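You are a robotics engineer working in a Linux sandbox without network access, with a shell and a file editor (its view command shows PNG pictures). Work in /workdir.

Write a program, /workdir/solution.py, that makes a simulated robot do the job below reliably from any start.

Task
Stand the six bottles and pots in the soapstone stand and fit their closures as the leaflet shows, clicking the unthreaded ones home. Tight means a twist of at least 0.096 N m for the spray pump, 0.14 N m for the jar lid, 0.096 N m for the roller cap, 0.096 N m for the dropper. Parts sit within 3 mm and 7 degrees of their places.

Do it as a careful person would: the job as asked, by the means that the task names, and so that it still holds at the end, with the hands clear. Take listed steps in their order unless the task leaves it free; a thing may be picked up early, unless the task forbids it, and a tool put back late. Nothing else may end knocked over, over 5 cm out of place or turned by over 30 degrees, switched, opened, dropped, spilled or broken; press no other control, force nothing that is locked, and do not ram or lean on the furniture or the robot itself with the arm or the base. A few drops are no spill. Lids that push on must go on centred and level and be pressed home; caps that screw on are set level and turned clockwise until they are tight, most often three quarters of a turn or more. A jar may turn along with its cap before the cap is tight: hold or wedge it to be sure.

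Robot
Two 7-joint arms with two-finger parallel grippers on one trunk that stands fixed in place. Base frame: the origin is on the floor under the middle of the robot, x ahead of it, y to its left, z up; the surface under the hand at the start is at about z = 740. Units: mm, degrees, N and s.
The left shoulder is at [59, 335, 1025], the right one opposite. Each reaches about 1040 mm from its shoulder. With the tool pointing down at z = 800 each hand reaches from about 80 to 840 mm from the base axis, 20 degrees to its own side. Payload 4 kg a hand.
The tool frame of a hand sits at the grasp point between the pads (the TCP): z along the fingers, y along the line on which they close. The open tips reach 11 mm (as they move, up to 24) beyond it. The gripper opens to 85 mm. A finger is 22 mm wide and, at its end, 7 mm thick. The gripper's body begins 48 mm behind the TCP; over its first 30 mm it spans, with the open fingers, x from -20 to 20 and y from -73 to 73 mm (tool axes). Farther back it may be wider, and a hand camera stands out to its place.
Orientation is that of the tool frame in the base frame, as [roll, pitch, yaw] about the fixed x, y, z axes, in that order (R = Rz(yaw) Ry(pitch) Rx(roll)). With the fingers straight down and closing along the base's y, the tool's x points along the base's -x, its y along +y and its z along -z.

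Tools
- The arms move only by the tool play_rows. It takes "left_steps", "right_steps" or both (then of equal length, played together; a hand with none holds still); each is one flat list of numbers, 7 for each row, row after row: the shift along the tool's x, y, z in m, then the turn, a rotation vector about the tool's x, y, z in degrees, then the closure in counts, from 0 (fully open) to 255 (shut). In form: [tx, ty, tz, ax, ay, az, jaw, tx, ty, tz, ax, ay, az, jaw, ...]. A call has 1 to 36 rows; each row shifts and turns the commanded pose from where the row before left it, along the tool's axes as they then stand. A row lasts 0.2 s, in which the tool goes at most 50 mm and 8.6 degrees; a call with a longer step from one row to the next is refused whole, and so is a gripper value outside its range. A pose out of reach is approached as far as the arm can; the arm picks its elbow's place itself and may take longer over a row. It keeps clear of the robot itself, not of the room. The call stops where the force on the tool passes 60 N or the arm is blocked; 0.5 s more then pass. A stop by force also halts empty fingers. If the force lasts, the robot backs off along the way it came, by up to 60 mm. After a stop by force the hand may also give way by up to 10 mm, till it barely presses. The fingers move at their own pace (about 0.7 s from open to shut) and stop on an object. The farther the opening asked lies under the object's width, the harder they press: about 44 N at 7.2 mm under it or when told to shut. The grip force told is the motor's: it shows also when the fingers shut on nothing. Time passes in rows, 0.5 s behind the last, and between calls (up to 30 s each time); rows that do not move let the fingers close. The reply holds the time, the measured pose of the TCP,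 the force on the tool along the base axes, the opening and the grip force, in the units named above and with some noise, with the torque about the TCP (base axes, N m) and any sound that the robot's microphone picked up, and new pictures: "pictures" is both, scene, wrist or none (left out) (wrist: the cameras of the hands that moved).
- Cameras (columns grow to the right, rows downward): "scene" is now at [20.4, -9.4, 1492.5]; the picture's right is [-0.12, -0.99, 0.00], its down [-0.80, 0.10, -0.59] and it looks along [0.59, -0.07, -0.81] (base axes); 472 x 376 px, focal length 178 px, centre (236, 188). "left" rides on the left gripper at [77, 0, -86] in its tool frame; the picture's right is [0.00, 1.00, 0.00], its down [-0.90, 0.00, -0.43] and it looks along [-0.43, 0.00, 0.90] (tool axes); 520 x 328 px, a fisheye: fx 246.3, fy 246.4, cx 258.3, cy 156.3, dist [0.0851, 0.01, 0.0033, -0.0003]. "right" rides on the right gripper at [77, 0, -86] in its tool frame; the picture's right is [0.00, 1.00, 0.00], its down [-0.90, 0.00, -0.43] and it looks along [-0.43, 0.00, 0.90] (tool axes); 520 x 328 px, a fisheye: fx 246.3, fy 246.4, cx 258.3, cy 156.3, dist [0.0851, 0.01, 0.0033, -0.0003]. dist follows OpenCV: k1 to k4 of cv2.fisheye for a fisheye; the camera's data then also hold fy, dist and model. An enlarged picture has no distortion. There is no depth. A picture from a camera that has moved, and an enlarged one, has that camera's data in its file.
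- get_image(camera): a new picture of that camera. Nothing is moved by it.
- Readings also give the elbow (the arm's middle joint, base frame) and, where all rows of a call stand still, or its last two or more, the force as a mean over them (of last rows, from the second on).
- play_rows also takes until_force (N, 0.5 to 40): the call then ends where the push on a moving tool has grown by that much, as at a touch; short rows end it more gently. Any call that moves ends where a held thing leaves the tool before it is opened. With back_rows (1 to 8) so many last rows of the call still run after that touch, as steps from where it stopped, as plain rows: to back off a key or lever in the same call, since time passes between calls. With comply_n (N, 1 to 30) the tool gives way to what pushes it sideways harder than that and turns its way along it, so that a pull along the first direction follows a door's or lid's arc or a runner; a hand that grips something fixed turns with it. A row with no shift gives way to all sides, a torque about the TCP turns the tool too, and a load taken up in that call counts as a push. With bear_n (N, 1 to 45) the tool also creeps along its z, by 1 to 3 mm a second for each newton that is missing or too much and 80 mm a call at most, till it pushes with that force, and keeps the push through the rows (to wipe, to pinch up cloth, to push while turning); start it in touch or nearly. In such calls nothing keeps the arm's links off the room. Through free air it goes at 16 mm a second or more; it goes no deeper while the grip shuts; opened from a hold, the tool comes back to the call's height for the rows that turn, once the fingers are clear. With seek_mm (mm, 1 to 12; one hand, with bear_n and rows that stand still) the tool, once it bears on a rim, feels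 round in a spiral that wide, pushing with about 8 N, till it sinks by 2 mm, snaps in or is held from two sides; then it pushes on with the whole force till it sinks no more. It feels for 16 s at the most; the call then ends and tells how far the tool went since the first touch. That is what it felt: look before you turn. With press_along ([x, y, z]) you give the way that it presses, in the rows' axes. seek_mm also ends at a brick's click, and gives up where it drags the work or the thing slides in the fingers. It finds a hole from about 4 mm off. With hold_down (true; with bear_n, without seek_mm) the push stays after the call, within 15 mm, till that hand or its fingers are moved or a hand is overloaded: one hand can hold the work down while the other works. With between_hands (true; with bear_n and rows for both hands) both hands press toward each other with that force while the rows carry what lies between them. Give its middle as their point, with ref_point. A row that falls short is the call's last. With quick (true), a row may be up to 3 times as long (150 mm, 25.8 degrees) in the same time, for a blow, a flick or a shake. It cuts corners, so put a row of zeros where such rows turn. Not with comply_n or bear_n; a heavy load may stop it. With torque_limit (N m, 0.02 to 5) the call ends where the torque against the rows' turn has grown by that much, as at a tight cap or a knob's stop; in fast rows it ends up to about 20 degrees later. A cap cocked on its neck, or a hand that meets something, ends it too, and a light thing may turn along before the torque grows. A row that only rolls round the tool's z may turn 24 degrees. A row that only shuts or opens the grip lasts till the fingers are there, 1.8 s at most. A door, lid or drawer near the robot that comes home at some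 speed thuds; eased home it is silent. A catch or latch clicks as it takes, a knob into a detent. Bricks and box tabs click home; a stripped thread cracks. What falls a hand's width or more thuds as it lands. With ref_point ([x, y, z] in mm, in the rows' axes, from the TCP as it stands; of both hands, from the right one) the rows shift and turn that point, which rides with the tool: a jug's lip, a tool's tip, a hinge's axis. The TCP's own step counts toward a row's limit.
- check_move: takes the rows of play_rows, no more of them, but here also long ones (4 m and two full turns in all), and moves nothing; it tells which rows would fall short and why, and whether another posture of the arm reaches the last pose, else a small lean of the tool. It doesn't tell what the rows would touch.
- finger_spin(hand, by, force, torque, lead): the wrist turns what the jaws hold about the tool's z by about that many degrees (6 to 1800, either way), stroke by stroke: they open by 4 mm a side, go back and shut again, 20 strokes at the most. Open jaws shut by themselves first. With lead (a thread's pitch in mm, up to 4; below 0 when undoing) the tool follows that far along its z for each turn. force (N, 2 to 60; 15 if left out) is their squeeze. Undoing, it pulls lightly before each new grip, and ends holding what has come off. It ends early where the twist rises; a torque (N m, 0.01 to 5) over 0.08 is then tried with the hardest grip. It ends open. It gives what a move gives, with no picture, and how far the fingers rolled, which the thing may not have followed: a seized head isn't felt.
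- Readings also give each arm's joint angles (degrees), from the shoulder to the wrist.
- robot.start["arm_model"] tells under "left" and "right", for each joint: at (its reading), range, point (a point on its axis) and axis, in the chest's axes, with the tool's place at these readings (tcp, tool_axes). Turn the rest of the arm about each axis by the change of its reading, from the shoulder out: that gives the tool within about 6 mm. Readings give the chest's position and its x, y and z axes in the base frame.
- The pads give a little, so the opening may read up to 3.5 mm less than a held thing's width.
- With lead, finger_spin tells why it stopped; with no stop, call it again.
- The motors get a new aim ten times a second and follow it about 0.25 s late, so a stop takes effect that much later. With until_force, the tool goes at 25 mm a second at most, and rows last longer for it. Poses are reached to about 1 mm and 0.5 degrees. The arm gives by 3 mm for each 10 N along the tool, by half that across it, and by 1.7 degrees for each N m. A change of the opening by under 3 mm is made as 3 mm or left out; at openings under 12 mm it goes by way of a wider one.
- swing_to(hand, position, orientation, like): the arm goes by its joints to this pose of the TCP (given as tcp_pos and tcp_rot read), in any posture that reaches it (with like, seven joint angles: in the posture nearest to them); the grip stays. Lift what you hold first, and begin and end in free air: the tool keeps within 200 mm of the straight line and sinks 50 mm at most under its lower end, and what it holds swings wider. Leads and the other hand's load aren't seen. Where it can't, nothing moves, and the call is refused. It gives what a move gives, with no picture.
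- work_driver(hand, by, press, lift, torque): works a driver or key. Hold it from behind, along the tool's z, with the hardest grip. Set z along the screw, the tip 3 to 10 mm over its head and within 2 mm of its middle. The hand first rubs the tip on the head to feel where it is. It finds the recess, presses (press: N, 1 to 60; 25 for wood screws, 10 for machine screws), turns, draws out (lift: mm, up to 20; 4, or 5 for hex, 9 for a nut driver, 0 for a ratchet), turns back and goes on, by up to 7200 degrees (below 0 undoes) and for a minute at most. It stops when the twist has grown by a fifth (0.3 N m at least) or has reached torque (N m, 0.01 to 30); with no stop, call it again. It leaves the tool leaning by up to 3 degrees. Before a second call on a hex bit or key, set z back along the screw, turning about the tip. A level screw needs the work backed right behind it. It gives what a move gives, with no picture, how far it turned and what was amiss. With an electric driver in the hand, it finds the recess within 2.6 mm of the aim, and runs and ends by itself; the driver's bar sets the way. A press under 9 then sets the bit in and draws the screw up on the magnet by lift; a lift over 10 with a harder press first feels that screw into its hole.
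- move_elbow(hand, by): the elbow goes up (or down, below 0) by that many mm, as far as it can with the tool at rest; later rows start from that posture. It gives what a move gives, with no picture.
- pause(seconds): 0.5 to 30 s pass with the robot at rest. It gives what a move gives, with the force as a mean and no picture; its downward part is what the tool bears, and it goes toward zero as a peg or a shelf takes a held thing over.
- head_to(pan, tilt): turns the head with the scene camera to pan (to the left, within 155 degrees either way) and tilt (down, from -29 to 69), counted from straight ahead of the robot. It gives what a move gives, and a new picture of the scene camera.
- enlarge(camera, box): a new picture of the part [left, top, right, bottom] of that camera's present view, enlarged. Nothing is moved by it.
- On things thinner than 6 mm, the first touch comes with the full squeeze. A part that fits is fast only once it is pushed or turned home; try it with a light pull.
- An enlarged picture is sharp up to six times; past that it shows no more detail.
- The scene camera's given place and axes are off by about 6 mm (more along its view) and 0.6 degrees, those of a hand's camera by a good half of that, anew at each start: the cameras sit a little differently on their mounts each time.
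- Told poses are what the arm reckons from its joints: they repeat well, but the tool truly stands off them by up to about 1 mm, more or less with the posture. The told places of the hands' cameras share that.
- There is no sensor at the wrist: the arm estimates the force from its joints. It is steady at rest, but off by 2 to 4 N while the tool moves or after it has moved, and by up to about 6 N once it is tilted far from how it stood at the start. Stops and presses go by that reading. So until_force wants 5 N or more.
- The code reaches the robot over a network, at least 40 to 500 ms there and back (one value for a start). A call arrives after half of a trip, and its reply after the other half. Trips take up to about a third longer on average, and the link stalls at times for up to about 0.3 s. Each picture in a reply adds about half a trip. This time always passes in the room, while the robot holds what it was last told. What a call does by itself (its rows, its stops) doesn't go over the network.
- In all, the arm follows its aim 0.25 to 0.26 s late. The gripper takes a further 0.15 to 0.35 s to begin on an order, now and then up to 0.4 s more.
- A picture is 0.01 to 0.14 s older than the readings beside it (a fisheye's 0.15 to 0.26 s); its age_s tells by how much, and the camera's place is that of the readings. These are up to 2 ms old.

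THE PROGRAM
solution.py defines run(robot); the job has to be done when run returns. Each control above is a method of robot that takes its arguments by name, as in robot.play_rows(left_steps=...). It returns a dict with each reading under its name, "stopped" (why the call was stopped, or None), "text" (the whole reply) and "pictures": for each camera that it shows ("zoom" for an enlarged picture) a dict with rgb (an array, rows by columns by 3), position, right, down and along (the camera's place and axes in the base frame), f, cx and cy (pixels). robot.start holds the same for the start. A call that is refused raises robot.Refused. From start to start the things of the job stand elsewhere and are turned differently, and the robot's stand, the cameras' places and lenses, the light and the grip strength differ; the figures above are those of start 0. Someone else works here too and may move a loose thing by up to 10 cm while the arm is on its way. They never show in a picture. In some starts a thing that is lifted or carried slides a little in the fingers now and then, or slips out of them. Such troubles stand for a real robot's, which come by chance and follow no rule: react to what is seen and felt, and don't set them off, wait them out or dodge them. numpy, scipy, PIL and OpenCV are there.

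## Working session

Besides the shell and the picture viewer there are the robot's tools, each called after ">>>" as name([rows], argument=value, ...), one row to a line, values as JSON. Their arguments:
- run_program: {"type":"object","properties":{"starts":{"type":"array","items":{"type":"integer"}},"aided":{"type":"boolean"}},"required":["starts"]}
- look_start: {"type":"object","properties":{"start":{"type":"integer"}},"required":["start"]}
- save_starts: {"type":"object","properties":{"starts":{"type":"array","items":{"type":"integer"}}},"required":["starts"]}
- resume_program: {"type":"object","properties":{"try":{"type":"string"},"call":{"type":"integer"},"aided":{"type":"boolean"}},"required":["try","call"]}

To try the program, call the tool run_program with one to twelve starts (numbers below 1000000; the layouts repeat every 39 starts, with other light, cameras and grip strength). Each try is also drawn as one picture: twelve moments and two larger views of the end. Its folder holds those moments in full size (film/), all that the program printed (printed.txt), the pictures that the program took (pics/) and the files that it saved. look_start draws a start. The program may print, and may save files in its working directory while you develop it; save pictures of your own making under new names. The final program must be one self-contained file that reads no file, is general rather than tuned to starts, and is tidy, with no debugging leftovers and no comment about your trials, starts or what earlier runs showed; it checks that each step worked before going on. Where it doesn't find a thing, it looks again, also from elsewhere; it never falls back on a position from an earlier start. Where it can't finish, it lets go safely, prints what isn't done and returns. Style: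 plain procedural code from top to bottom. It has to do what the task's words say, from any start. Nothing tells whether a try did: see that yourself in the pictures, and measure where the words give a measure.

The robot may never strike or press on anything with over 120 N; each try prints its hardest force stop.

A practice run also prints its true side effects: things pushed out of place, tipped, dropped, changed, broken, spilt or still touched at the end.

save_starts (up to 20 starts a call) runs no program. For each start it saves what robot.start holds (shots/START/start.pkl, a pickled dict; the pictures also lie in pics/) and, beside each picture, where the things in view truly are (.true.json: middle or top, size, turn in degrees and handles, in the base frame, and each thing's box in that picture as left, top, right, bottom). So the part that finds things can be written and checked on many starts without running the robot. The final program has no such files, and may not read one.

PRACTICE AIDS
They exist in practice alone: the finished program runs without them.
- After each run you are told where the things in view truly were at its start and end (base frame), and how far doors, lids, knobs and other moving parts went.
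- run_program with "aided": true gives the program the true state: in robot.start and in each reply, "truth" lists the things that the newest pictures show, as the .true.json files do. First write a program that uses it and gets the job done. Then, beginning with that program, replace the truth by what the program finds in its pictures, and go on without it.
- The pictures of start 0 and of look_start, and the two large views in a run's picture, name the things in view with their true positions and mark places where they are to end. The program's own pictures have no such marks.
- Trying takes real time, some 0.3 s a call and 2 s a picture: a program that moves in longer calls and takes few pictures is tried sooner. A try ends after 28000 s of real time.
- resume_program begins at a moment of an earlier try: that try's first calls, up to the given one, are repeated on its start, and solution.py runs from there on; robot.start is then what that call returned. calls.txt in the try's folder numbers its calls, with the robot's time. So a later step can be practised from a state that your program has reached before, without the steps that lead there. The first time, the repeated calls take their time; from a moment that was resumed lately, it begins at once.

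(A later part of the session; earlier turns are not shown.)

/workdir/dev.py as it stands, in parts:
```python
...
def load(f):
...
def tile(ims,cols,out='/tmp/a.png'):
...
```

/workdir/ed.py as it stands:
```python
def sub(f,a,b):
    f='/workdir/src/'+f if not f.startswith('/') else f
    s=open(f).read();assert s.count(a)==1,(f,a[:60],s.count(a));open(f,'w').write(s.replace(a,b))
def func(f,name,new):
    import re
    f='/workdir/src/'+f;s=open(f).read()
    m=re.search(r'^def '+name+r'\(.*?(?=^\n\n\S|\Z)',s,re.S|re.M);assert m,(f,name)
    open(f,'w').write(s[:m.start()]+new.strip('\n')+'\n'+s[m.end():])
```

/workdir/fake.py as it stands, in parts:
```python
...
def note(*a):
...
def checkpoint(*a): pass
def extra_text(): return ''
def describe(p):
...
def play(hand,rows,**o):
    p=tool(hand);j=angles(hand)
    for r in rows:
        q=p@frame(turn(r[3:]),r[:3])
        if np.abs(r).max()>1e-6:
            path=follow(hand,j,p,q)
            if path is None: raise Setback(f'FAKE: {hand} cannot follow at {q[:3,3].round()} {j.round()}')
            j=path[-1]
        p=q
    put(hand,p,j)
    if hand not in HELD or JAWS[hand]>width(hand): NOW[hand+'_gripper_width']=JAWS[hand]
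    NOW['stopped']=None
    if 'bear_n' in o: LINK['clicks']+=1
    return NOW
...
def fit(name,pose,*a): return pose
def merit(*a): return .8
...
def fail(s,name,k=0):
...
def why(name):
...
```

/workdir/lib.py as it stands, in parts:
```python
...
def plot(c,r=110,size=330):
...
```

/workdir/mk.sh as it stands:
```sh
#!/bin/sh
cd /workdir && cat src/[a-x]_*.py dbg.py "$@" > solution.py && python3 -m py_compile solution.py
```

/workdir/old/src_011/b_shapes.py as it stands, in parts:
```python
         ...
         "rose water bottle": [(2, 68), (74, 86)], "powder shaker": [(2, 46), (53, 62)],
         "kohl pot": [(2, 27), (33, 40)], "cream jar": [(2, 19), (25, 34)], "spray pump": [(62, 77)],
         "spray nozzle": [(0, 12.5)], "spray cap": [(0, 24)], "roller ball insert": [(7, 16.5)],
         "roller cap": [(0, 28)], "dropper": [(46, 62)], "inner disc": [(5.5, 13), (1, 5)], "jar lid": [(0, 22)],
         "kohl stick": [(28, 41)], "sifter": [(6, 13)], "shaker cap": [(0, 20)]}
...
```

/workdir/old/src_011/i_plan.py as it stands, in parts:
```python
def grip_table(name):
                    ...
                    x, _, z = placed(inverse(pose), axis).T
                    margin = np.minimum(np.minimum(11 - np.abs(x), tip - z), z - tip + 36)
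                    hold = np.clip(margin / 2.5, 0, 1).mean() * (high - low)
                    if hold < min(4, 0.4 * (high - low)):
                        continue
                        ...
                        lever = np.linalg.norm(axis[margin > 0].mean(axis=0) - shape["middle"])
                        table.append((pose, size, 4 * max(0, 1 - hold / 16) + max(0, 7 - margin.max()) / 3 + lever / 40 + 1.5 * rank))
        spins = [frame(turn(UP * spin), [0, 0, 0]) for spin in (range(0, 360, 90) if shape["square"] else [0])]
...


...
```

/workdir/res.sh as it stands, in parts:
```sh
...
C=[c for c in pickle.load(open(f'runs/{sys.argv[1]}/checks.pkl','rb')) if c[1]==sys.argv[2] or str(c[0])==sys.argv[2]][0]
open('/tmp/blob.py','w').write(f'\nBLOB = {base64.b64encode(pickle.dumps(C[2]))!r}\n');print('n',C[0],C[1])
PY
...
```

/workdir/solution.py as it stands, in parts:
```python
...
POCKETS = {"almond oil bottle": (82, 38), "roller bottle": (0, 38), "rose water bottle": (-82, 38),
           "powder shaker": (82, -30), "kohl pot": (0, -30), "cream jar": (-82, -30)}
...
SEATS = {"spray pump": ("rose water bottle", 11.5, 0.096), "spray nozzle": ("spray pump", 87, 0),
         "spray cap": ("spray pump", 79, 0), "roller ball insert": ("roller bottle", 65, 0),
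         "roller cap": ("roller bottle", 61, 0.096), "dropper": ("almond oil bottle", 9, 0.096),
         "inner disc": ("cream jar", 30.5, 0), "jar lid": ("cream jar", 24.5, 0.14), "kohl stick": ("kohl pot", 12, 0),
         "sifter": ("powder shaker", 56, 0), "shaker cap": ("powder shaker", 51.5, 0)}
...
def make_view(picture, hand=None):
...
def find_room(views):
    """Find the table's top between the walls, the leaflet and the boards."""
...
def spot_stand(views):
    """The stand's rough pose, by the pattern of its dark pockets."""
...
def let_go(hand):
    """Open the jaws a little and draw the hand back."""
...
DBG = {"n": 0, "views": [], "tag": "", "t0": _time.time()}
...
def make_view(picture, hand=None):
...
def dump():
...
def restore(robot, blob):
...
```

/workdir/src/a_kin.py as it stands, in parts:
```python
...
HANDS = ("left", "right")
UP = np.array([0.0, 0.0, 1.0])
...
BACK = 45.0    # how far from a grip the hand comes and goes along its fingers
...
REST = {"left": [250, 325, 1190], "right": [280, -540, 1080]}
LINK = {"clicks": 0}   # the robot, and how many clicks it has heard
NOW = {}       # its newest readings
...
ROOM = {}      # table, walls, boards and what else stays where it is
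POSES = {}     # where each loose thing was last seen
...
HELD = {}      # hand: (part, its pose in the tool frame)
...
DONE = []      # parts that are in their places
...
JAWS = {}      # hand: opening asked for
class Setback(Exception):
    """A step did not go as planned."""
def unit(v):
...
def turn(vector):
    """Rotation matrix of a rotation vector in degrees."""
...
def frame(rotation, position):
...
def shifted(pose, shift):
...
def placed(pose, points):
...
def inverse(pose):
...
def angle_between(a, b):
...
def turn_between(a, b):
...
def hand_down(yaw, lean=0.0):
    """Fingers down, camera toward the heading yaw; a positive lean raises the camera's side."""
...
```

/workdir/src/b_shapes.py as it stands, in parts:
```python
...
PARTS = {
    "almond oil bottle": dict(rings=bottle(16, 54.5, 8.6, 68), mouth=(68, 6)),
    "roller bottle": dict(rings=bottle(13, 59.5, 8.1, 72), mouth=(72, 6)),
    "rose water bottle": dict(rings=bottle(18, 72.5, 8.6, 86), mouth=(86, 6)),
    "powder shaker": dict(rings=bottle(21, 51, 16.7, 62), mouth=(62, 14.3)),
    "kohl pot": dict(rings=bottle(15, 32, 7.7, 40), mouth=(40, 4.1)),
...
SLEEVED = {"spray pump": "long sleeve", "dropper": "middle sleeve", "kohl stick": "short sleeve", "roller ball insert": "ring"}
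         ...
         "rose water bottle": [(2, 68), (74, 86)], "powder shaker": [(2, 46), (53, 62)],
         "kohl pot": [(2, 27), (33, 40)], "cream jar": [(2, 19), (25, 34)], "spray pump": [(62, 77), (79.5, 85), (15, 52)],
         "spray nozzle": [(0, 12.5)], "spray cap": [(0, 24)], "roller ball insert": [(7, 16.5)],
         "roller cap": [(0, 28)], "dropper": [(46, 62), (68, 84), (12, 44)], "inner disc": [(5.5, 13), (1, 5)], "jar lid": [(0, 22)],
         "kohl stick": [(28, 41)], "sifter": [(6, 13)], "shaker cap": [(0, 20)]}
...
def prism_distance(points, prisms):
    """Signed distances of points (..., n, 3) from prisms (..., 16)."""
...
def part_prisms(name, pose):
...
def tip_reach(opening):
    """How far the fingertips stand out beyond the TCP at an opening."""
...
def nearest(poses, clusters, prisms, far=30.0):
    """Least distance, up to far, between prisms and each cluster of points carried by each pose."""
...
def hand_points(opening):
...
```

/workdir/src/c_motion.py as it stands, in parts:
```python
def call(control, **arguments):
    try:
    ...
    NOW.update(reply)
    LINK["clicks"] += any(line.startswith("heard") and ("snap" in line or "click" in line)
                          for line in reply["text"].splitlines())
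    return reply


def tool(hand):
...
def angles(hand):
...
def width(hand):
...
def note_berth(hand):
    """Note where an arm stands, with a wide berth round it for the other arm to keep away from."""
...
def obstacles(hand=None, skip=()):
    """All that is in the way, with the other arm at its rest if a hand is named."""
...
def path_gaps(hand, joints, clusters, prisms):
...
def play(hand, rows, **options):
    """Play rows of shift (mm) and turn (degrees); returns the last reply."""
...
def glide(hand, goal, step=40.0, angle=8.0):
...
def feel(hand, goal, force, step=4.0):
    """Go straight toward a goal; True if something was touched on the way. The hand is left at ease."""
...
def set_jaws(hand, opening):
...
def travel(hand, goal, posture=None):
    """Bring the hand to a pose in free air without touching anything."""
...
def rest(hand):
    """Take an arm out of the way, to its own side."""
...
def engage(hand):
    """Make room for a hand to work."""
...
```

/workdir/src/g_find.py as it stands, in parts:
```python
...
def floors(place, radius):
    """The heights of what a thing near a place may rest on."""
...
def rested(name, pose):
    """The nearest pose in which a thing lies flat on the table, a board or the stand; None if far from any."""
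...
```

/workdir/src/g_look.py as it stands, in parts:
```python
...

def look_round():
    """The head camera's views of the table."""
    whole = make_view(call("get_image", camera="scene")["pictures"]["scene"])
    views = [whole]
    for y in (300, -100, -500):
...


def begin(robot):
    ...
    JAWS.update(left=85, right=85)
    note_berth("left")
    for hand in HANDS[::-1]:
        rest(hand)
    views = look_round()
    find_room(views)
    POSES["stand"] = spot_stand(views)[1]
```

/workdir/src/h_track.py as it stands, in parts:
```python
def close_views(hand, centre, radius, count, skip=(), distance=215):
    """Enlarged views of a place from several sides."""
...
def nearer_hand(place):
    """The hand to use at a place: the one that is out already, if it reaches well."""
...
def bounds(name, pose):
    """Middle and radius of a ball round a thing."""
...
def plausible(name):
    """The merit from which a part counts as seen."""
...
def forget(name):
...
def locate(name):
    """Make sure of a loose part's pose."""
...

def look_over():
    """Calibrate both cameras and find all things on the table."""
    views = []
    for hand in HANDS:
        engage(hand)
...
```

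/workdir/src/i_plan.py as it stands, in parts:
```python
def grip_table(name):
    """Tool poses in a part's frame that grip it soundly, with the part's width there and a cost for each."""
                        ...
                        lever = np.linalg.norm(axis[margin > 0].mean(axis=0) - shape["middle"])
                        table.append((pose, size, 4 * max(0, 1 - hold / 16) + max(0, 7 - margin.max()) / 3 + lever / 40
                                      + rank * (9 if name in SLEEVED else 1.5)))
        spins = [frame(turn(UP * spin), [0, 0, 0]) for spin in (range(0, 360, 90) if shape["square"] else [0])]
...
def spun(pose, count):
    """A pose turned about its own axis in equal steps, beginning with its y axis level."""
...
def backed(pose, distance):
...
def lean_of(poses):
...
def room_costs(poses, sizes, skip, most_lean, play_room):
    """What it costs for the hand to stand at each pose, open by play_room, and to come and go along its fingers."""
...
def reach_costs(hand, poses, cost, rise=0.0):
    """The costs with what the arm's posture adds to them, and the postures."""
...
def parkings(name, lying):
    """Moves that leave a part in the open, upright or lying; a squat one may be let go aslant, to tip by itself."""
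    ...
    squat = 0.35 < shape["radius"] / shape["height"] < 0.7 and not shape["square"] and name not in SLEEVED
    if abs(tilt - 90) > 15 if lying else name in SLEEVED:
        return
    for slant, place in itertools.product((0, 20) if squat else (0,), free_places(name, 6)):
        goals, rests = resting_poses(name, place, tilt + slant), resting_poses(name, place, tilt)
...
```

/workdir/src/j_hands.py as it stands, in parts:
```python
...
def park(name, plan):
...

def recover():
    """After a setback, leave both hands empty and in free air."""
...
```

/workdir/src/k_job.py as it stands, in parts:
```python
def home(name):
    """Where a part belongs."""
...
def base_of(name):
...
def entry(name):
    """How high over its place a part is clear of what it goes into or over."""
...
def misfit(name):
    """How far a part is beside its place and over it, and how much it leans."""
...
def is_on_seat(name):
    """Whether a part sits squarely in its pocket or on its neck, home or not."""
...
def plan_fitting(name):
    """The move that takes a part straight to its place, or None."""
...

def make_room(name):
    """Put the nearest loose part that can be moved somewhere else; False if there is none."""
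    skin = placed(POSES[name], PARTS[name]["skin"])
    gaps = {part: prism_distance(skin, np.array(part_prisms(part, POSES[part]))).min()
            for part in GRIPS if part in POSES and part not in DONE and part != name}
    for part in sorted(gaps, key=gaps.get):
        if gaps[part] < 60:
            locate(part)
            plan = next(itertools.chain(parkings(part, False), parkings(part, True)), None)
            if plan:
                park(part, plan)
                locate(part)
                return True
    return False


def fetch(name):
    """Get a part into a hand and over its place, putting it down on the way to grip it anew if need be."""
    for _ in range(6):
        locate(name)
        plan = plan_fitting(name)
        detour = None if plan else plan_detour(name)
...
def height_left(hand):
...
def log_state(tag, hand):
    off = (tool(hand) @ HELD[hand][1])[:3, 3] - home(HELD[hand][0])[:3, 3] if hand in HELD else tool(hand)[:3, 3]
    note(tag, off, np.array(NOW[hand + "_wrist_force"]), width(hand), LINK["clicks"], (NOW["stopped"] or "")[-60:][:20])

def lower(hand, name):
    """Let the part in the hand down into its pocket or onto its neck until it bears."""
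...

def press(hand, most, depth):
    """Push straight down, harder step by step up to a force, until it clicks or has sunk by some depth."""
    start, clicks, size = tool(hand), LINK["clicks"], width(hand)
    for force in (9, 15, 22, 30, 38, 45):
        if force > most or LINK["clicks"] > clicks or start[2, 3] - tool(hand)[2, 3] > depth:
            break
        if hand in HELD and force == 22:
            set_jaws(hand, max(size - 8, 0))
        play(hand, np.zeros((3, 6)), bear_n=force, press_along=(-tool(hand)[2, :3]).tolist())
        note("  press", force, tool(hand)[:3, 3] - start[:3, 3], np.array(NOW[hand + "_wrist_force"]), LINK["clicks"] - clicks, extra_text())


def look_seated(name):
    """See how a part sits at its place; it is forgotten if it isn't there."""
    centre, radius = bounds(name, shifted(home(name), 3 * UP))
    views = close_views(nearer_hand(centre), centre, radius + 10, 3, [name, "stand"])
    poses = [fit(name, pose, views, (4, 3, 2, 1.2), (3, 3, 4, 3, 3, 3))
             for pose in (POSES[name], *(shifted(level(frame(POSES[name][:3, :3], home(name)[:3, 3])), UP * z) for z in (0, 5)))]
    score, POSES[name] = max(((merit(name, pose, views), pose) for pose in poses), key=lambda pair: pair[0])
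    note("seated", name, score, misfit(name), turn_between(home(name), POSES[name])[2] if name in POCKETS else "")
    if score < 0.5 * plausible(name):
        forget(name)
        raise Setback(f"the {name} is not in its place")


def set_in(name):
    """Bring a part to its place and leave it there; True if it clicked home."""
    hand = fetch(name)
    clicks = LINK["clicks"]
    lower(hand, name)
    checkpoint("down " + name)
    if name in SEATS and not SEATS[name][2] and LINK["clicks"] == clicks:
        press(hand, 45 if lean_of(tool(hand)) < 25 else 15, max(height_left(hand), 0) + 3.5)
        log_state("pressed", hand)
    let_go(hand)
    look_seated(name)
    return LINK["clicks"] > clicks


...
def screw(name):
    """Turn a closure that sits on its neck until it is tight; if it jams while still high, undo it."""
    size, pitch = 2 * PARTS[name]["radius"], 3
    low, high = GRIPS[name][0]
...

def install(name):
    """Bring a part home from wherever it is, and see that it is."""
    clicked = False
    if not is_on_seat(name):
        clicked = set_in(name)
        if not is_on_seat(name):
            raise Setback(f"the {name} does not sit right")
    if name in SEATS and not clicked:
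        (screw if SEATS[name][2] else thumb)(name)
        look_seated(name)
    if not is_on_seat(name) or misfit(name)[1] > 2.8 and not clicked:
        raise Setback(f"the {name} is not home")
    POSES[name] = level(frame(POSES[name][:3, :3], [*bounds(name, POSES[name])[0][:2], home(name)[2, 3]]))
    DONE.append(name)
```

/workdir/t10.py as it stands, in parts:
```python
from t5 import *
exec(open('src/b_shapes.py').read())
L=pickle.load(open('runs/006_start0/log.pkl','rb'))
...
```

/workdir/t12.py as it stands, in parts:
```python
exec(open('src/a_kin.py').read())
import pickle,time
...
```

```bash
cd /workdir && cat > t48.py <<'E'
exec(open('fake.py').read())
_w,_f=way_in,free_way
def way_in(*a):
    r=_w(*a);C['way_in %s'%(r is not None)]+=1;return r
def free_way(hand,s,g,cl,pr):
    r=_f(hand,s,g,cl,pr);C[f'free {hand} {len(cl)} {r is not None} {path_gaps(hand,np.array([s[1],g[1]]),cl,pr).round()}']+=1;return r
import collections
for s,n in ((3,'inner disc'),(5,'inner disc'),(10,'kohl stick'),(11,'kohl stick'),(15,'roller ball insert'),(17,'roller ball insert')):
    fail(s,n);C=collections.Counter();p=plan_fitting(n);print(s,n,p and describe(p),C.most_common(4));why(n)
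    grips,sizes,gc=grip_table(n);goals=spun(home(n),24);puts=(goals[:,None]@grips).reshape(-1,4,4);sz=np.tile(sizes,24)
    r=room_costs(puts,sz,[n],95 if n in SLEEVED else 32,8);print('  puts',np.isfinite(r).sum(),[int(np.isfinite(reach_costs(h,puts,r,entry(n)+20)[0]).sum()) for h in HANDS],np.unique(lean_of(puts[np.isfinite(r)]).round(-1)))
E
python3 t48.py | sed 's/np.int64//g'
```

```text
3 inner disc None []
inner disc [730. 129. 752.] axis [-0.02 -0.02  1.  ] low 751.5 pl 13 room 431 [(335), (102)] [ 0. 10. 20. 30. 40. 50. 60.]
inner disc [730. 129. 752.] axis [-0.02 -0.02  1.  ] low 751.5 pl 7 room 441 [(337), (104)] [ 0. 10. 20. 30. 40. 50. 60.]
  puts 76 [0, 68] [ 0. 10. 20. 30.]
5 inner disc None []
inner disc [658. 331. 748.] axis [-0.02  0.45  0.89] low 740.4 pl 13 room 322 [(181), (38)] [ 0. 10. 20. 30. 40. 50. 60.]
inner disc [658. 331. 748.] axis [-0.02  0.45  0.89] low 740.4 pl 7 room 323 [(182), (38)] [ 0. 10. 20. 30. 40. 50. 60.]
  puts 80 [50, 80] [ 0. 10. 20. 30.]
10 kohl stick None []
kohl stick [ 820. -326.  757.] axis [-0.92  0.4  -0.  ] low 750.1 pl 13 room 3 [(0), (0)] [ 0. 60.]
kohl stick [ 820. -326.  757.] axis [-0.92  0.4  -0.  ] low 750.1 pl 7 room 4 [(0), (0)] [ 0. 60.]
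  puts 1848 [564, 1433] [ 0. 10. 20. 30. 40. 50. 60. 80. 90.]
11 kohl stick None []
kohl stick [ 678. -425.  757.] axis [ 0.4   0.92 -0.  ] low 749.8 pl 13 room 0 [(0), (0)] []
kohl stick [ 678. -425.  757.] axis [ 0.4   0.92 -0.  ] low 749.8 pl 7 room 0 [(0), (0)] []
  puts 1961 [1721, 1683] [ 0. 10. 20. 30. 40. 50. 60. 70. 80. 90.]
15 roller ball insert None []
roller ball insert [526. 352. 750.] axis [-0.96  0.24 -0.18] low 740.0 pl 13 room 0 [(0), (0)] []
roller ball insert [526. 352. 750.] axis [-0.96  0.24 -0.18] low 740.0 pl 7 room 5 [(0), (0)] [40. 50.]
  puts 2646 [1799, 2185] [ 0. 10. 20. 30. 40. 50. 60. 80. 90.]
17 roller ball insert None []
roller ball insert [517. 349. 750.] axis [-0.76 -0.63 -0.18] low 740.2 pl 13 room 0 [(0), (0)] []
roller ball insert [517. 349. 750.] axis [-0.76 -0.63 -0.18] low 740.2 pl 7 room 0 [(0), (0)] []
  puts 2360 [1148, 2009] [ 0. 10. 20. 30. 40. 50. 60. 80. 90.]
```

```bash
cd /workdir && cat > t48.py <<'E'
exec(open('fake.py').read())
ims=[]
for s,n in ((10,'kohl stick'),(11,'kohl stick'),(18,'kohl stick'),(15,'roller ball insert'),(17,'roller ball insert'),(3,'inner disc')):
    fail(s,n);ims.append(plot(placed(POSES[n],PARTS[n]['middle']),80 if s!=3 else 300,260));print(s,ROOM['high'],ROOM['leaflet'][:2,3])
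tile(ims,3)
grips,sizes,gc=grip_table(n);goals=spun(home(n),24);puts=(goals[:,None]@grips).reshape(-1,4,4);sz=np.tile(sizes,24)
r=room_costs(puts,sz,[n],32,8);a=reach_costs('right',puts,r,24)[0].reshape(24,-1).min(0)
picks=(spun(POSES[n],24)[:,None]@grips).reshape(-1,4,4);b=reach_costs('right',picks,room_costs(picks,sz,[n],65,13))[0].reshape(24,-1).min(0)
for k in np.nonzero(np.isfinite(a))[0]: print(sizes[k],lean_of(grips[k]).round(),placed(grips[k],UP*tip_reach(sizes[k])).round(1),a[k].round(1),b[k].round(1))
E
python3 t48.py | sed 's/np.int64//g'
```

```text
10 [1028  524] [835.95 -62.65]
11 [984 476] [ 784.58 -112.23]
18 [1032  480] [836.17 -57.5 ]
15 [984 476] [ 785.07 -112.32]
17 [976 476] [ 786.72 -111.8 ]
3 [976 476] [ 786.31 -113.93]
41.0 0.0 [0. 0. 1.] 2.3 inf
41.0 0.0 [0. 0. 1.] 2.3 inf
41.0 10.0 [ 5.3  0.  -4.1] 2.8 inf
41.0 10.0 [ 2.8  0.  -4.1] 2.8 inf
41.0 10.0 [-5.3  0.  -4.1] 2.9 inf
41.0 10.0 [-2.8  0.  -4.1] 3.0 inf
41.0 20.0 [ 4.8  0.  -2.2] 2.9 inf
41.0 20.0 [ 2.3  0.  -2.2] 3.3 inf
41.0 20.0 [-4.8  0.  -2.2] 2.8 inf
41.0 20.0 [-2.3  0.  -2.2] 3.2 inf
41.0 30.0 [ 4.   0.  -0.5] 3.2 inf
41.0 30.0 [ 1.5  0.  -0.5] 3.6 inf
41.0 30.0 [-4.   0.  -0.5] 3.2 inf
41.0 30.0 [-1.5  0.  -0.5] 3.6 inf
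```

View /tmp/a.png

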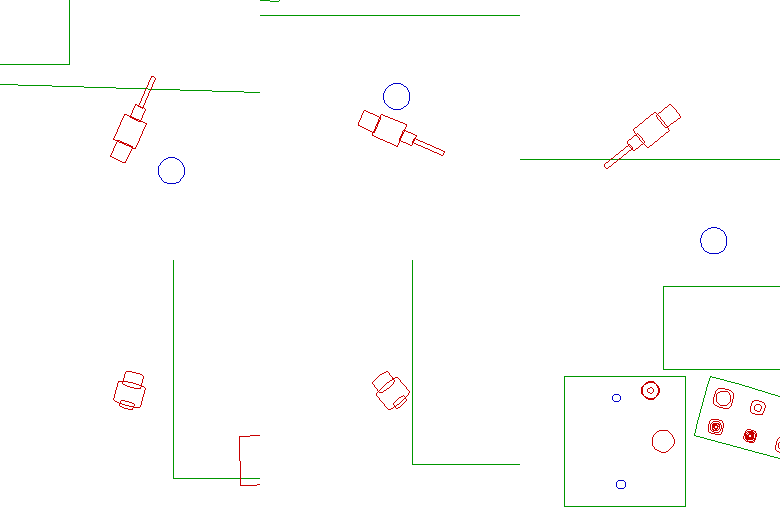

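```bash
cd /workdir && python3 - <<'E'
exec(open('ed.py').read())
sub('b_shapes.py','"spray pump": [(62, 77), (79.5, 85), (15, 52)]','"spray pump": [(62, 77)]')
sub('b_shapes.py','"dropper": [(46, 62), (68, 84), (12, 44)]','"dropper": [(46, 62)]')
sub('b_shapes.py','[(5.5, 13), (1, 5)]','[(6.3, 13), (1, 5)]')
sub('i_plan.py','lever / 40\n                                      + rank * (9 if name in SLEEVED else 1.5)))','lever / 40 + 1.5 * rank))')
open('src/i_plan.py','a').write('''

def grip_ease(name, pose, skip=()):
    """From 0 up: how many and how good the grips are that a part at a pose allows."""
    grips, sizes, grip_cost = grip_table(name)
    starts = pose[None] if PARTS[name]["square"] else spun(pose, 12)
    picks = (starts[:, None] @ grips).reshape(-1, 4, 4)
    cost = room_costs(picks, np.tile(sizes, len(starts)), [name, *skip], 50, 13) + np.tile(grip_cost, len(starts))
    return np.exp(-np.minimum(*(reach_costs(hand, picks, cost)[0] for hand in HANDS)) / 4).sum()


def pushes(name, way, length):
    """Tool poses from which the shut fingers can push a part some length along a level way, and a cost for each."""
    skin, middle = placed(POSES[name], PARTS[name]["skin"]), placed(POSES[name], PARTS[name]["middle"])
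    fingers, others, own = hand_points(0), obstacles(skip=[name]), np.array(part_prisms(name, POSES[name]))
    heading, poses, costs = np.degrees(np.arctan2(way[1], way[0])), [], []
    for yaw, lean, level in itertools.product(range(0, 360, 90), (0, 20, -20, 35, -35), floors(middle, 60)):
        tip = np.array([*middle[:2], level + 2.5 + 11 * abs(np.sin(np.radians(lean)))])
        pose = backed(frame(hand_down(heading + yaw, lean), tip), tip_reach(0))
        line = np.array([shifted(pose, -way * back) for back in np.arange(90, 0, -1.5)])
        touching = nearest(line, fingers[:4], own, 4).min(axis=1) < 3
        if touching.any() and skin[:, 2].min() - 2 < level < skin[:, 2].max() - 6:
            start = line[touching.argmax() - 1]
            path = [shifted(start, way * ahead) for ahead in np.linspace(0, length + 4, 8)] + [backed(start, back) for back in (20, BACK)]
            gaps = nearest(np.array(path), fingers, others, 8)
            if gaps.min() > 1.5 and nearest(np.array(path[-2:] + [start]), fingers, own, 4).min() > 2:
                poses.append(start)
                costs.append(abs(lean) / 12 + (level - skin[:, 2].min()) / 5 - gaps[:, 4:].min() / 4)
    return np.array(poses).reshape(-1, 4, 4), np.array(costs)


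def plan_nudge(name):
    """A push with the shut fingers that brings a part to where it is easier to grip, or None."""
    skin, others, options = placed(POSES[name], PARTS[name]["skin"]) + 1.5 * UP, obstacles(skip=[name]), []
    for heading, length in itertools.product(range(0, 360, 20), (22, 42)):
        way = turn(UP * heading)[:, 0]
        gaps = [prism_distance(skin + way * ahead, others).min() for ahead in np.linspace(0, length + 5, 12)]
        poses, cost = pushes(name, way, length) if min(gaps) > min(gaps[0], 0) - 2.5 else ([], [])
        if len(poses):
            end = shifted(POSES[name], way * length)
            flat = rested(name, end)
            worth = 2 * np.log(grip_ease(name, end if flat is None else flat) + 0.02) + min(*gaps, 1) - length / 20
            for hand in HANDS:
                price, joints = reach_costs(hand, poses, cost - worth)
                options += [(price[k], hand, poses[k], joints[k], way * length) for k in np.nonzero(np.isfinite(price))[0]]
    for _, hand, pose, near, push in sorted(options, key=lambda option: option[0])[:40]:
        stops = way_in(hand, pose, near, [shifted(pose, push), pose, backed(pose, BACK)])
        if stops and free_way(hand, (tool(hand), angles(hand)), stops[-1], hand_points(0), obstacles(hand)):
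            return {"hand": hand, "start": pose, "push": push, "posture": stops[-1][1]}
    return None
''')
sub('j_hands.py','''def recover():''','''def nudge(name, plan):
    """Push a part along the table with the shut fingers."""
    hand, start, way = plan["hand"], plan["start"], unit(plan["push"])
    engage(hand)
    set_jaws(hand, 0)
    travel(hand, backed(start, BACK), plan["posture"])
    feel(hand, start, 7)
    if np.linalg.norm((tool(hand) - start)[:3, 3]) < 3:
        feel(hand, shifted(tool(hand), plan["push"] + 4 * way), 8, 3)
        POSES[name] = shifted(POSES[name], way * max(0, way @ (tool(hand) - start)[:3, 3] - 4))
        glide(hand, shifted(tool(hand), -3 * way + UP), 5)
    note("nudged", name, plan["push"], (tool(hand) - start)[:3, 3])
    glide(hand, backed(tool(hand), BACK), 15)


def recover():''')
func('k_job.py','make_room','''
def make_room(name):
    """Put a loose neighbour that is in the way somewhere else, or else push the part itself; False if neither can be done."""
    skin, ease = placed(POSES[name], PARTS[name]["skin"]), grip_ease(name, POSES[name])
    gaps = {part: prism_distance(skin, np.array(part_prisms(part, POSES[part]))).min()
            for part in GRIPS if part in POSES and part not in DONE and part != name}
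    for part in sorted(gaps, key=gaps.get):
        if gaps[part] < 70 and grip_ease(name, POSES[name], [part]) > 2 * ease + 0.3:
            locate(part)
            plan = next(itertools.chain(parkings(part, False), parkings(part, True)), None)
            if plan:
                note("plan", name, "moves " + part)
                park(part, plan)
                locate(part)
                return True
    plan = plan_nudge(name)
    if plan:
        note("plan", name, f"nudge {plan['hand'][0]} {plan['push'].round()} lean {lean_of(plan['start']):.0f}")
        nudge(name, plan)
    return plan is not None
''')
sub('i_plan.py','''    if abs(tilt - 90) > 15 if lying else name in SLEEVED:
        return
''','''    if (abs(tilt - 90) > 15 if lying else name in SLEEVED) or not can_grip(name):
        return
''')
sub('i_plan.py','''def grip_ease(name, pose, skip=()):''','''def grip_ease(name, pose, skip=(), most_lean=50, play_room=13):''')
sub('i_plan.py','[name, *skip], 50, 13)','[name, *skip], most_lean, play_room)')
sub('i_plan.py','not can_grip(name)','not grip_ease(name, POSES[name], (), 65, 7)')
E
time timeout 570 ./par.sh fake.py 10 11 18 15 17 21 2 5 12 19
```

```text
== 10 54s swings 116
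   spray pump:  ; nudge l [21. -8.  0.] lean 0 ; l c18 w26 pl13 21>75 z76
   kohl stick:  ; nudge r [22.  0.  0.] lean 0 ; r c13 w14 pl13 15>75 z36
== 11 49s swings 110
   almond oil bo: r c2 w32 pl13 0>0 z25 ; r c5 w32 pl13 50>40 z21 ; r c1 w32 pl13 0>0 z18
   powder shaker: r c2 w42 pl13 0>0 z30 ; r c4 w42 pl13 60>30 z18 ; r c1 w42 pl13 0>0 z17
   kohl stick:  ; nudge r [ 7. 41.  0.] lean 0 ; r c17 w14 pl13 15>75 z36
== 18 43s swings 109
   rose water bo: l c2 w36 pl13 0>0 z40 ; r c7 w36 pl13 50>40 z28 ; l c2 w36 pl13 0>0 z25
   kohl stick:  ; nudge r [ 11. -19.   0.] lean 20 ; r c12 w14 pl13 34>40 z40 ; r c14 w14 pl13 30>60 z35
== 15 40s swings 92
   roller ball i:  ; nudge l [-21.   8.   0.] lean 0 ; l c6 w17 pl13 10>10 z13 ; l c14 w17 pl13 50>50 z8
== 17 39s swings 95
   roller ball i:  ; nudge l [-17.  14.   0.] lean 0 ; r c15 w17 pl13 50>50 z8
== 21 28s swings 83
   spray pump:  ; nudge l [  7. -41.   0.] lean 0 ; l c14 w26 pl13 21>75 z76
   roller cap: 
== 2 34s swings 107
   shaker cap: 
== 5 37s swings 104
   spray pump:  ; nudge l [39. 14.  0.] lean 20 ; l c15 w26 pl13 0>90 z80
   dropper:  ; nudge r [ 39. -14.   0.] lean 0 ; r c12 w25 pl13 15>75 z65
== 12 32s swings 96
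== 19 30s swings 113
   shaker cap: 
real	3m45.281s
user	6m14.904s
sys	0m5.296s
```

```bash
cd /workdir && python3 - <<'E'
exec(open('ed.py').read())
sub('a_kin.py','LINK = {"clicks": 0}   # the robot, and how many clicks it has heard','LINK = {}      # the robot, and whether it has lately heard a click')
sub('c_motion.py','''    LINK["clicks"] += any(line.startswith("heard") and ("snap" in line or "click" in line)
                          for line in reply["text"].splitlines())
''','''    if any(line.startswith("heard") and ("snap" in line or "click" in line) for line in reply["text"].splitlines()):
        LINK["clicked"] = True
''')
func('k_job.py','press','''
def press(hand, most, depth):
    """Push straight down, harder step by step up to a force, until it clicks or has sunk by some depth."""
    start, size = tool(hand), width(hand)
    for force in (9, 15, 22, 30, 38, 45):
        if force > most or LINK["clicked"] or start[2, 3] - tool(hand)[2, 3] > depth:
            break
        if hand in HELD and force == 22:
            set_jaws(hand, max(size - 8, 0))
        play(hand, np.zeros((3, 6)), bear_n=force, press_along=(-tool(hand)[2, :3]).tolist())
        note("  press", force, tool(hand)[:3, 3] - start[:3, 3], np.array(NOW[hand + "_wrist_force"]), LINK["clicked"], extra_text())
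''')
sub('k_job.py','LINK["clicks"], (NOW["stopped"] or "")[-60:][:20])','LINK["clicked"])')
func('k_job.py','look_seated','''
def look_seated(name):
    """See how a part sits at its place; it is forgotten if it isn't there."""
    centre, radius = bounds(name, shifted(home(name), 3 * UP))
    views = close_views(nearer_hand(centre), centre, radius + 10, 3, [name, "stand"])
    square = level(frame(POSES[name][:3, :3], home(name)[:3, 3]))
    mouth = frame(np.eye(3), square[:3, 3] + UP * entry(name))
    cocked = [shifted(mouth @ frame(turn(turn(UP * side)[:, 0] * tilt), [0, 0, 0]) @ inverse(mouth) @ square, UP * tilt / 3.5)
              for side in range(0, 360, 45) for tilt in (14, 28)]
    best = (-1.0, None)
    for guesses_of_pose in ([POSES[name], square, shifted(square, 5 * UP), shifted(square, 10 * UP)], cocked):
        if best[0] < 2 * plausible(name):
            poses = [fit(name, pose, views, (4, 3, 2, 1.2), (3, 3, 4, 3, 3, 3)) for pose in guesses_of_pose]
            best = max([best] + [(merit(name, pose, views) - 0.003 * angle_between(pose[:3, 2], UP), pose) for pose in poses],
                       key=lambda pair: pair[0])
    score, POSES[name] = best
    note("seated", name, score, misfit(name), turn_between(home(name), POSES[name])[2] if name in POCKETS else "")
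    if score < 0.8 * plausible(name):
        forget(name)
        raise Setback(f"the {name} is not in its place")
''')
func('k_job.py','set_in','''
def set_in(name):
    """Bring a part to its place and leave it there, pressed home if it goes without turning."""
    hand = fetch(name)
    LINK["clicked"] = False
    lower(hand, name)
    checkpoint("down " + name)
    if name in SEATS and not SEATS[name][2]:
        press(hand, 45 if lean_of(tool(hand)) < 25 else 15, max(height_left(hand), 0) + 3.5)
        log_state("pressed", hand)
    let_go(hand)
    look_seated(name)
''')
func('k_job.py','install','''
def install(name):
    """Bring a part home from wherever it is, and see that it is."""
    LINK["clicked"] = False
    if name in POSES and is_on_seat(name):
        look_seated(name)
    if not is_on_seat(name):
        set_in(name)
        if not is_on_seat(name):
            raise Setback(f"the {name} does not sit right")
    if name in SEATS and (SEATS[name][2] or not LINK["clicked"]):
        (screw if SEATS[name][2] else thumb)(name)
        look_seated(name)
    if not is_on_seat(name) or misfit(name)[1] > 2.8 and not LINK["clicked"]:
        raise Setback(f"the {name} is not home")
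    POSES[name] = level(frame(POSES[name][:3, :3], [*bounds(name, POSES[name])[0][:2], home(name)[2, 3]]))
    DONE.append(name)


def is_due(name):
    """Whether a part is still to be fitted, with all that goes under it in place."""
    stack = [part for part in [*POCKETS, *SEATS] if base_of(part) == base_of(name)]
    return name not in DONE and all(part in DONE for part in stack[:stack.index(name)])


def attempt(step, *arguments):
    """Try a step; after a setback, free the hands. True if it worked."""
    try:
        step(*arguments)
        return True
    except Setback as setback:
        print(f"Setback: {setback}.")
    try:
        recover()
    except Setback as setback:
        print(f"Setback: {setback}.")
    return False


def run(robot):
    begin(robot)
    if any(attempt(look_over, pan) for pan in (0, -12, 12)):
        for name in [*POCKETS, *SEATS] * 2:
            for _ in range(5):
                if is_due(name):
                    attempt(install, name)
    for hand in HANDS:
        attempt(rest, hand)
    undone = [name for name in [*POCKETS, *SEATS] if name not in DONE]
    print(f"Not done: {', '.join(undone)}." if undone else "All parts are in place.")
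''')
sub('k_job.py','    if name in POSES and is_on_seat(name):\n        look_seated(name)','    if is_on_seat(name):\n        look_seated(name)')
sub('k_job.py','size, pitch = 2 * PARTS[name]["radius"], 3','size, pitch = 2 * PARTS[name]["radius"], 4 if PARTS[name]["radius"] > 20 else 3')
sub('g_look.py','''    note_berth("left")
    for hand in HANDS[::-1]:
        rest(hand)
    views = look_round()
    find_room(views)
    POSES["stand"] = spot_stand(views)[1]
''','''    for hand in HANDS:
        note_berth(hand)
''')
sub('g_look.py','''def look_round():
    """The head camera's views of the table."""
    whole = make_view(call("get_image", camera="scene")["pictures"]["scene"])
''','''def look_round(pan):
    """The head camera's views of the table, with the head turned on by some angle."""
    ahead, tilt = NOW["head pan, tilt"]
    whole = make_view(call("head_to", pan=ahead + pan, tilt=tilt)["pictures"]["scene"])
''')
sub('h_track.py','''def look_over():
    """Calibrate both cameras and find all things on the table."""
    views = []
''','''def look_over(pan):
    """Find the table, calibrate both hands' cameras and find all things."""
    for hand in HANDS[::-1]:
        rest(hand)
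    views = look_round(pan)
    find_room(views)
    POSES.clear()
    POSES["stand"] = spot_stand(views)[1]
    views = []
''')
sub('/workdir/fake.py',"LINK['clicks']+=1","LINK['clicked']=True")
E
cat > x5.py <<'E'
_install, _run, _begin, _look_over = install, run, begin, look_over
def install(name):
    import traceback
    DBG["tag"] = name
    checkpoint(f"begin {name}")
    try:
        _install(name)
    except Setback as e:
        note("SETBACK", name, e)
        raise
    except Exception:
        note("ERROR", traceback.format_exc()[-700:])
        raise Setback("error")
    finally:
        dump()
def look_over(pan):
    DBG["tag"] = "survey"
    if "BLOB" not in globals():
        _look_over(pan)
def begin(robot):
    restore(robot, BLOB) if "BLOB" in globals() else _begin(robot)
def print(*a):
    note("PRINT", *a)
def run(robot):
    import builtins, resource
    try:
        _run(robot)
        builtins.print("not done:", [n for n in GRIPS if n not in DONE], round(_time.process_time()), resource.getrusage(0).ru_maxrss // 1024)
    finally:
        dump()
E
python3 - <<'E'
import pickle
st=pickle.load(open('/workdir/shots/0/start.pkl','rb'));print([k for k in st]);print(st['head pan, tilt'])
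E
./mk.sh x5.py; python3 -m pyflakes solution.py 2>/dev/null | head; timeout 300 ./par.sh fake.py 9 30; grep -n "resume\|head_to" runs/00*/calls.txt | head -3
```

```text
['stopped', 'text', 'time_s', 'left_tcp_pos', 'left_tcp_rot', 'left_wrist_force', 'left_moment', 'left_gripper_width', 'left_finger_force', 'left_joint angles', 'left_elbow', 'right_tcp_pos', 'right_tcp_rot', 'right_wrist_force', 'right_moment', 'right_gripper_width', 'right_finger_force', 'right_joint angles', 'right_elbow', 'chest position', 'chest axes', 'head pan, tilt', 'pictures', 'arm_model']
[-7.0, 53.6]
== 9 36s swings 96
   roller cap:  ; nudge l [-21.  -8.   0.] lean 0 ; l c7 w24 pl13 50>40 z12 ; l c1 w24 pl13 0>0 z7
== 30 32s swings 94
runs/004_start0/calls.txt:3:3 8.2 s head_to
```

```bash
cd /workdir && cat > part.sh <<'E'
#!/bin/bash
# part.sh "START:part,part" ... : start from saved surveys (found/), only some stacks
cd /workdir && python3 - "$@" <<'PY'
import pickle,sys,base64,glob
B=[]
for a in sys.argv[1:]:
    s,parts=a.split(':');D=pickle.load(open(f'found/{int(s)%39}.pkl','rb'));st=pickle.load(open(f'shots/{int(s)%39}/start.pkl','rb'))
    D['ROOM']['berths']={}
    B.append((list(st['left_tcp_pos']),parts.split(','),base64.b64encode(pickle.dumps(dict({k:D[k] for k in('POSES','ROOM','ARMS','CAMERAS')},JAWS=dict(left=85,right=85))))))
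open('/tmp/blob.py','w').write(f'''
BLOB = None
BLOBS = {B!r}
_is_due, _restore = is_due, restore
def restore(robot, blob):
    global STACKS
    _, STACKS, blob = min(BLOBS, key=lambda b: np.linalg.norm(np.subtract(b[0], robot.start["left_tcp_pos"])))
    _restore(robot, blob)
    for h in HANDS: note_berth(h)
    for h in HANDS[::-1]: rest(h)
def is_due(name):
    return _is_due(name) and any(base_of(name).startswith(s) for s in STACKS)
''')
PY
./mk.sh /tmp/blob.py x5.py
E
chmod +x part.sh; ./part.sh 11:kohl,powder 15:roller,cream 4:rose; python3 -c "
import pickle
for s in (11,15,4): print(pickle.load(open(f'shots/{s}/start.pkl','rb'))['left_tcp_pos'])"
```

```text
[439.3, 135.8, 1052.4]
[429.6, 164.4, 1071.1]
[464.8, 281.9, 1083.8]
```

>>> run_program(starts=[11,15,4])

```text
start 11: the program ran to its end; ended at 2392 s after 2069 calls; force stops 0; side effects: none; picture: runs/016_start11/film.png
truly, at the start (base frame, mm): soapstone stand middle [518.0, -144.0, 751.0], turned -159.0 degrees; rose water bottle middle [711.0, 314.0, 793.0], turned 79.0 degrees; roller bottle middle [446.0, 270.0, 776.0], turned 120.0 degrees; almond oil bottle middle [728.0, -594.0, 756.0], turned 86.0 degrees; cream jar middle [558.0, 113.0, 767.0], turned 27.0 degrees; kohl pot middle [733.0, -372.0, 770.0], turned -5.0 degrees; powder shaker middle [411.0, -418.0, 761.0], turned 0.0 degrees; inner disc middle [581.0, 279.0, 757.0], turned 139.0 degrees; spray pump middle [685.0, 259.0, 762.0], turned -1.0 degrees; spray nozzle middle [772.0, 141.0, 747.0], turned -71.0 degrees; spray cap middle [629.0, 86.0, 763.0], turned 125.0 degrees; jar lid middle [715.0, -68.0, 752.0], turned -100.0 degrees; roller ball insert middle [435.0, 89.0, 748.0], turned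 156.0 degrees; roller cap middle [425.0, 157.0, 752.0], turned 161.0 degrees; dropper middle [675.0, -501.0, 762.0], turned 0.0 degrees; sifter middle [432.0, -526.0, 747.0], turned 78.0 degrees
truly, at the end (base frame, mm): soapstone stand middle [519.0, -144.0, 751.0], turned -159.0 degrees; rose water bottle middle [711.0, 314.0, 793.0], turned 79.0 degrees; roller bottle middle [446.0, 270.0, 776.0], turned 120.0 degrees; almond oil bottle middle [728.0, -594.0, 756.0], turned 86.0 degrees; cream jar middle [558.0, 113.0, 767.0], turned 27.0 degrees; kohl pot middle [508.0, -117.0, 773.0], turned -160.0 degrees; powder shaker middle [431.0, -143.0, 781.0], turned -160.0 degrees; inner disc middle [581.0, 279.0, 757.0], turned 139.0 degrees; spray pump middle [685.0, 259.0, 762.0], turned -1.0 degrees; spray nozzle middle [772.0, 141.0, 747.0], turned -71.0 degrees; spray cap middle [629.0, 86.0, 763.0], turned 125.0 degrees; jar lid middle [715.0, -68.0, 752.0], turned -100.0 degrees; roller ball insert middle [435.0, 89.0, 748.0], turned 156.0 degrees; roller cap middle [425.0, 157.0, 752.0], turned 161.0 degrees; dropper middle [675.0, -500.0, 762.0], turned 77.0 degrees; sifter middle [431.0, -143.0, 813.0], turned 158.0 degrees
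not done: ['almond oil bottle', 'roller bottle', 'rose water bottle', 'cream jar', 'spray pump', 'spray nozzle', 'spray cap', 'roller ball insert', 'roller cap', 'dropper', 'inner disc', 'jar lid', 'kohl stick', 'sifter', 'shaker cap'] 219 241

start 15: the program ran to its end; ended at 2931 s after 2241 calls; force stops 0; side effects: none; picture: runs/016_start15/film.png
truly, at the start (base frame, mm): soapstone stand middle [522.0, -101.0, 751.0], turned 162.0 degrees; rose water bottle middle [676.0, 305.0, 793.0], turned -33.0 degrees; roller bottle middle [441.0, 229.0, 776.0], turned -22.0 degrees; almond oil bottle middle [575.0, -479.0, 784.0], turned -26.0 degrees; cream jar middle [639.0, 190.0, 767.0], turned 1.0 degrees; kohl pot middle [645.0, -432.0, 770.0], turned 174.0 degrees; powder shaker middle [510.0, -540.0, 781.0], turned 79.0 degrees; inner disc middle [766.0, 286.0, 755.0], turned -64.0 degrees; spray pump middle [571.0, 218.0, 762.0], turned 104.0 degrees; spray nozzle middle [674.0, 255.0, 757.0], turned -53.0 degrees; spray cap middle [727.0, -45.0, 753.0], turned 100.0 degrees; jar lid middle [739.0, -170.0, 752.0], turned 116.0 degrees; roller ball insert middle [516.0, 355.0, 748.0], turned 72.0 degrees; roller cap middle [474.0, 275.0, 762.0], turned -180.0 degrees; dropper middle [565.0, -397.0, 763.0], turned -114.0 degrees; sifter middle [456.0, -455.0, 753.0], turned -99.0 degrees
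truly, at the end (base frame, mm): soapstone stand middle [522.0, -101.0, 751.0], turned 162.0 degrees; rose water bottle middle [676.0, 305.0, 793.0], turned -33.0 degrees; roller bottle middle [510.0, -136.0, 786.0], turned 162.0 degrees; almond oil bottle middle [575.0, -479.0, 784.0], turned -26.0 degrees; cream jar middle [610.0, -97.0, 767.0], turned 72.0 degrees; kohl pot middle [645.0, -432.0, 770.0], turned 174.0 degrees; powder shaker middle [510.0, -540.0, 781.0], turned 79.0 degrees; inner disc middle [610.0, -97.0, 787.0], turned -31.0 degrees; spray pump middle [571.0, 218.0, 762.0], turned 104.0 degrees; spray nozzle middle [674.0, 255.0, 757.0], turned -53.0 degrees; spray cap middle [727.0, -45.0, 753.0], turned 100.0 degrees; jar lid middle [739.0, -170.0, 752.0], turned 116.0 degrees; roller ball insert middle [795.0, 456.0, 748.0], turned -1.0 degrees; roller cap middle [474.0, 275.0, 762.0], turned -180.0 degrees; dropper middle [565.0, -397.0, 763.0], turned -114.0 degrees; sifter middle [456.0, -455.0, 753.0], turned -99.0 degrees
not done: ['almond oil bottle', 'rose water bottle', 'powder shaker', 'kohl pot', 'spray pump', 'spray nozzle', 'spray cap', 'roller ball insert', 'roller cap', 'dropper', 'inner disc', 'jar lid', 'kohl stick', 'sifter', 'shaker cap'] 471 252

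start 4: the program ran to its end; ended at 105 s after 42 calls; force stops 0; side effects: none; picture: runs/016_start4/film.png
truly, at the start (base frame, mm): soapstone stand middle [580.0, -101.0, 751.0], turned -89.0 degrees; rose water bottle middle [816.0, 201.0, 758.0], turned 84.0 degrees; roller bottle middle [432.0, 318.0, 776.0], turned -19.0 degrees; almond oil bottle middle [599.0, -604.0, 756.0], turned -100.0 degrees; cream jar middle [603.0, 194.0, 767.0], turned 138.0 degrees; kohl pot middle [761.0, -408.0, 770.0], turned -91.0 degrees; powder shaker middle [438.0, -417.0, 771.0], turned 32.0 degrees; inner disc middle [685.0, 202.0, 757.0], turned -10.0 degrees; spray pump middle [765.0, 268.0, 762.0], turned -57.0 degrees; spray nozzle middle [591.0, 361.0, 747.0], turned -64.0 degrees; spray cap middle [707.0, -8.0, 753.0], turned 39.0 degrees; jar lid middle [650.0, 104.0, 762.0], turned -176.0 degrees; roller ball insert middle [435.0, 262.0, 748.0], turned -64.0 degrees; roller cap middle [420.0, 193.0, 752.0], turned 176.0 degrees; dropper middle [683.0, -468.0, 763.0], turned -63.0 degrees; sifter middle [539.0, -417.0, 757.0], turned -94.0 degrees
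truly, at the end (base frame, mm): soapstone stand middle [580.0, -101.0, 751.0], turned -89.0 degrees; rose water bottle middle [398.0, 59.0, 758.0], turned -30.0 degrees; roller bottle middle [432.0, 318.0, 776.0], turned -19.0 degrees; almond oil bottle middle [599.0, -604.0, 756.0], turned -100.0 degrees; cream jar middle [603.0, 194.0, 767.0], turned 138.0 degrees; kohl pot middle [761.0, -408.0, 770.0], turned -91.0 degrees; powder shaker middle [438.0, -417.0, 771.0], turned 32.0 degrees; inner disc middle [651.0, 283.0, 757.0], turned -14.0 degrees; spray pump middle [765.0, 268.0, 762.0], turned -57.0 degrees; spray nozzle middle [591.0, 361.0, 747.0], turned -64.0 degrees; spray cap middle [707.0, -8.0, 753.0], turned 39.0 degrees; jar lid middle [650.0, 104.0, 762.0], turned -176.0 degrees; roller ball insert middle [435.0, 262.0, 748.0], turned -64.0 degrees; roller cap middle [420.0, 193.0, 752.0], turned 176.0 degrees; dropper middle [683.0, -468.0, 763.0], turned -63.0 degrees; sifter middle [539.0, -417.0, 757.0], turned -94.0 degrees
not done: ['almond oil bottle', 'roller bottle', 'rose water bottle', 'powder shaker', 'kohl pot', 'cream jar', 'spray pump', 'spray nozzle', 'spray cap', 'roller ball insert', 'roller cap', 'dropper', 'inner disc', 'jar lid', 'kohl stick', 'sifter', 'shaker cap'] 33 196
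```

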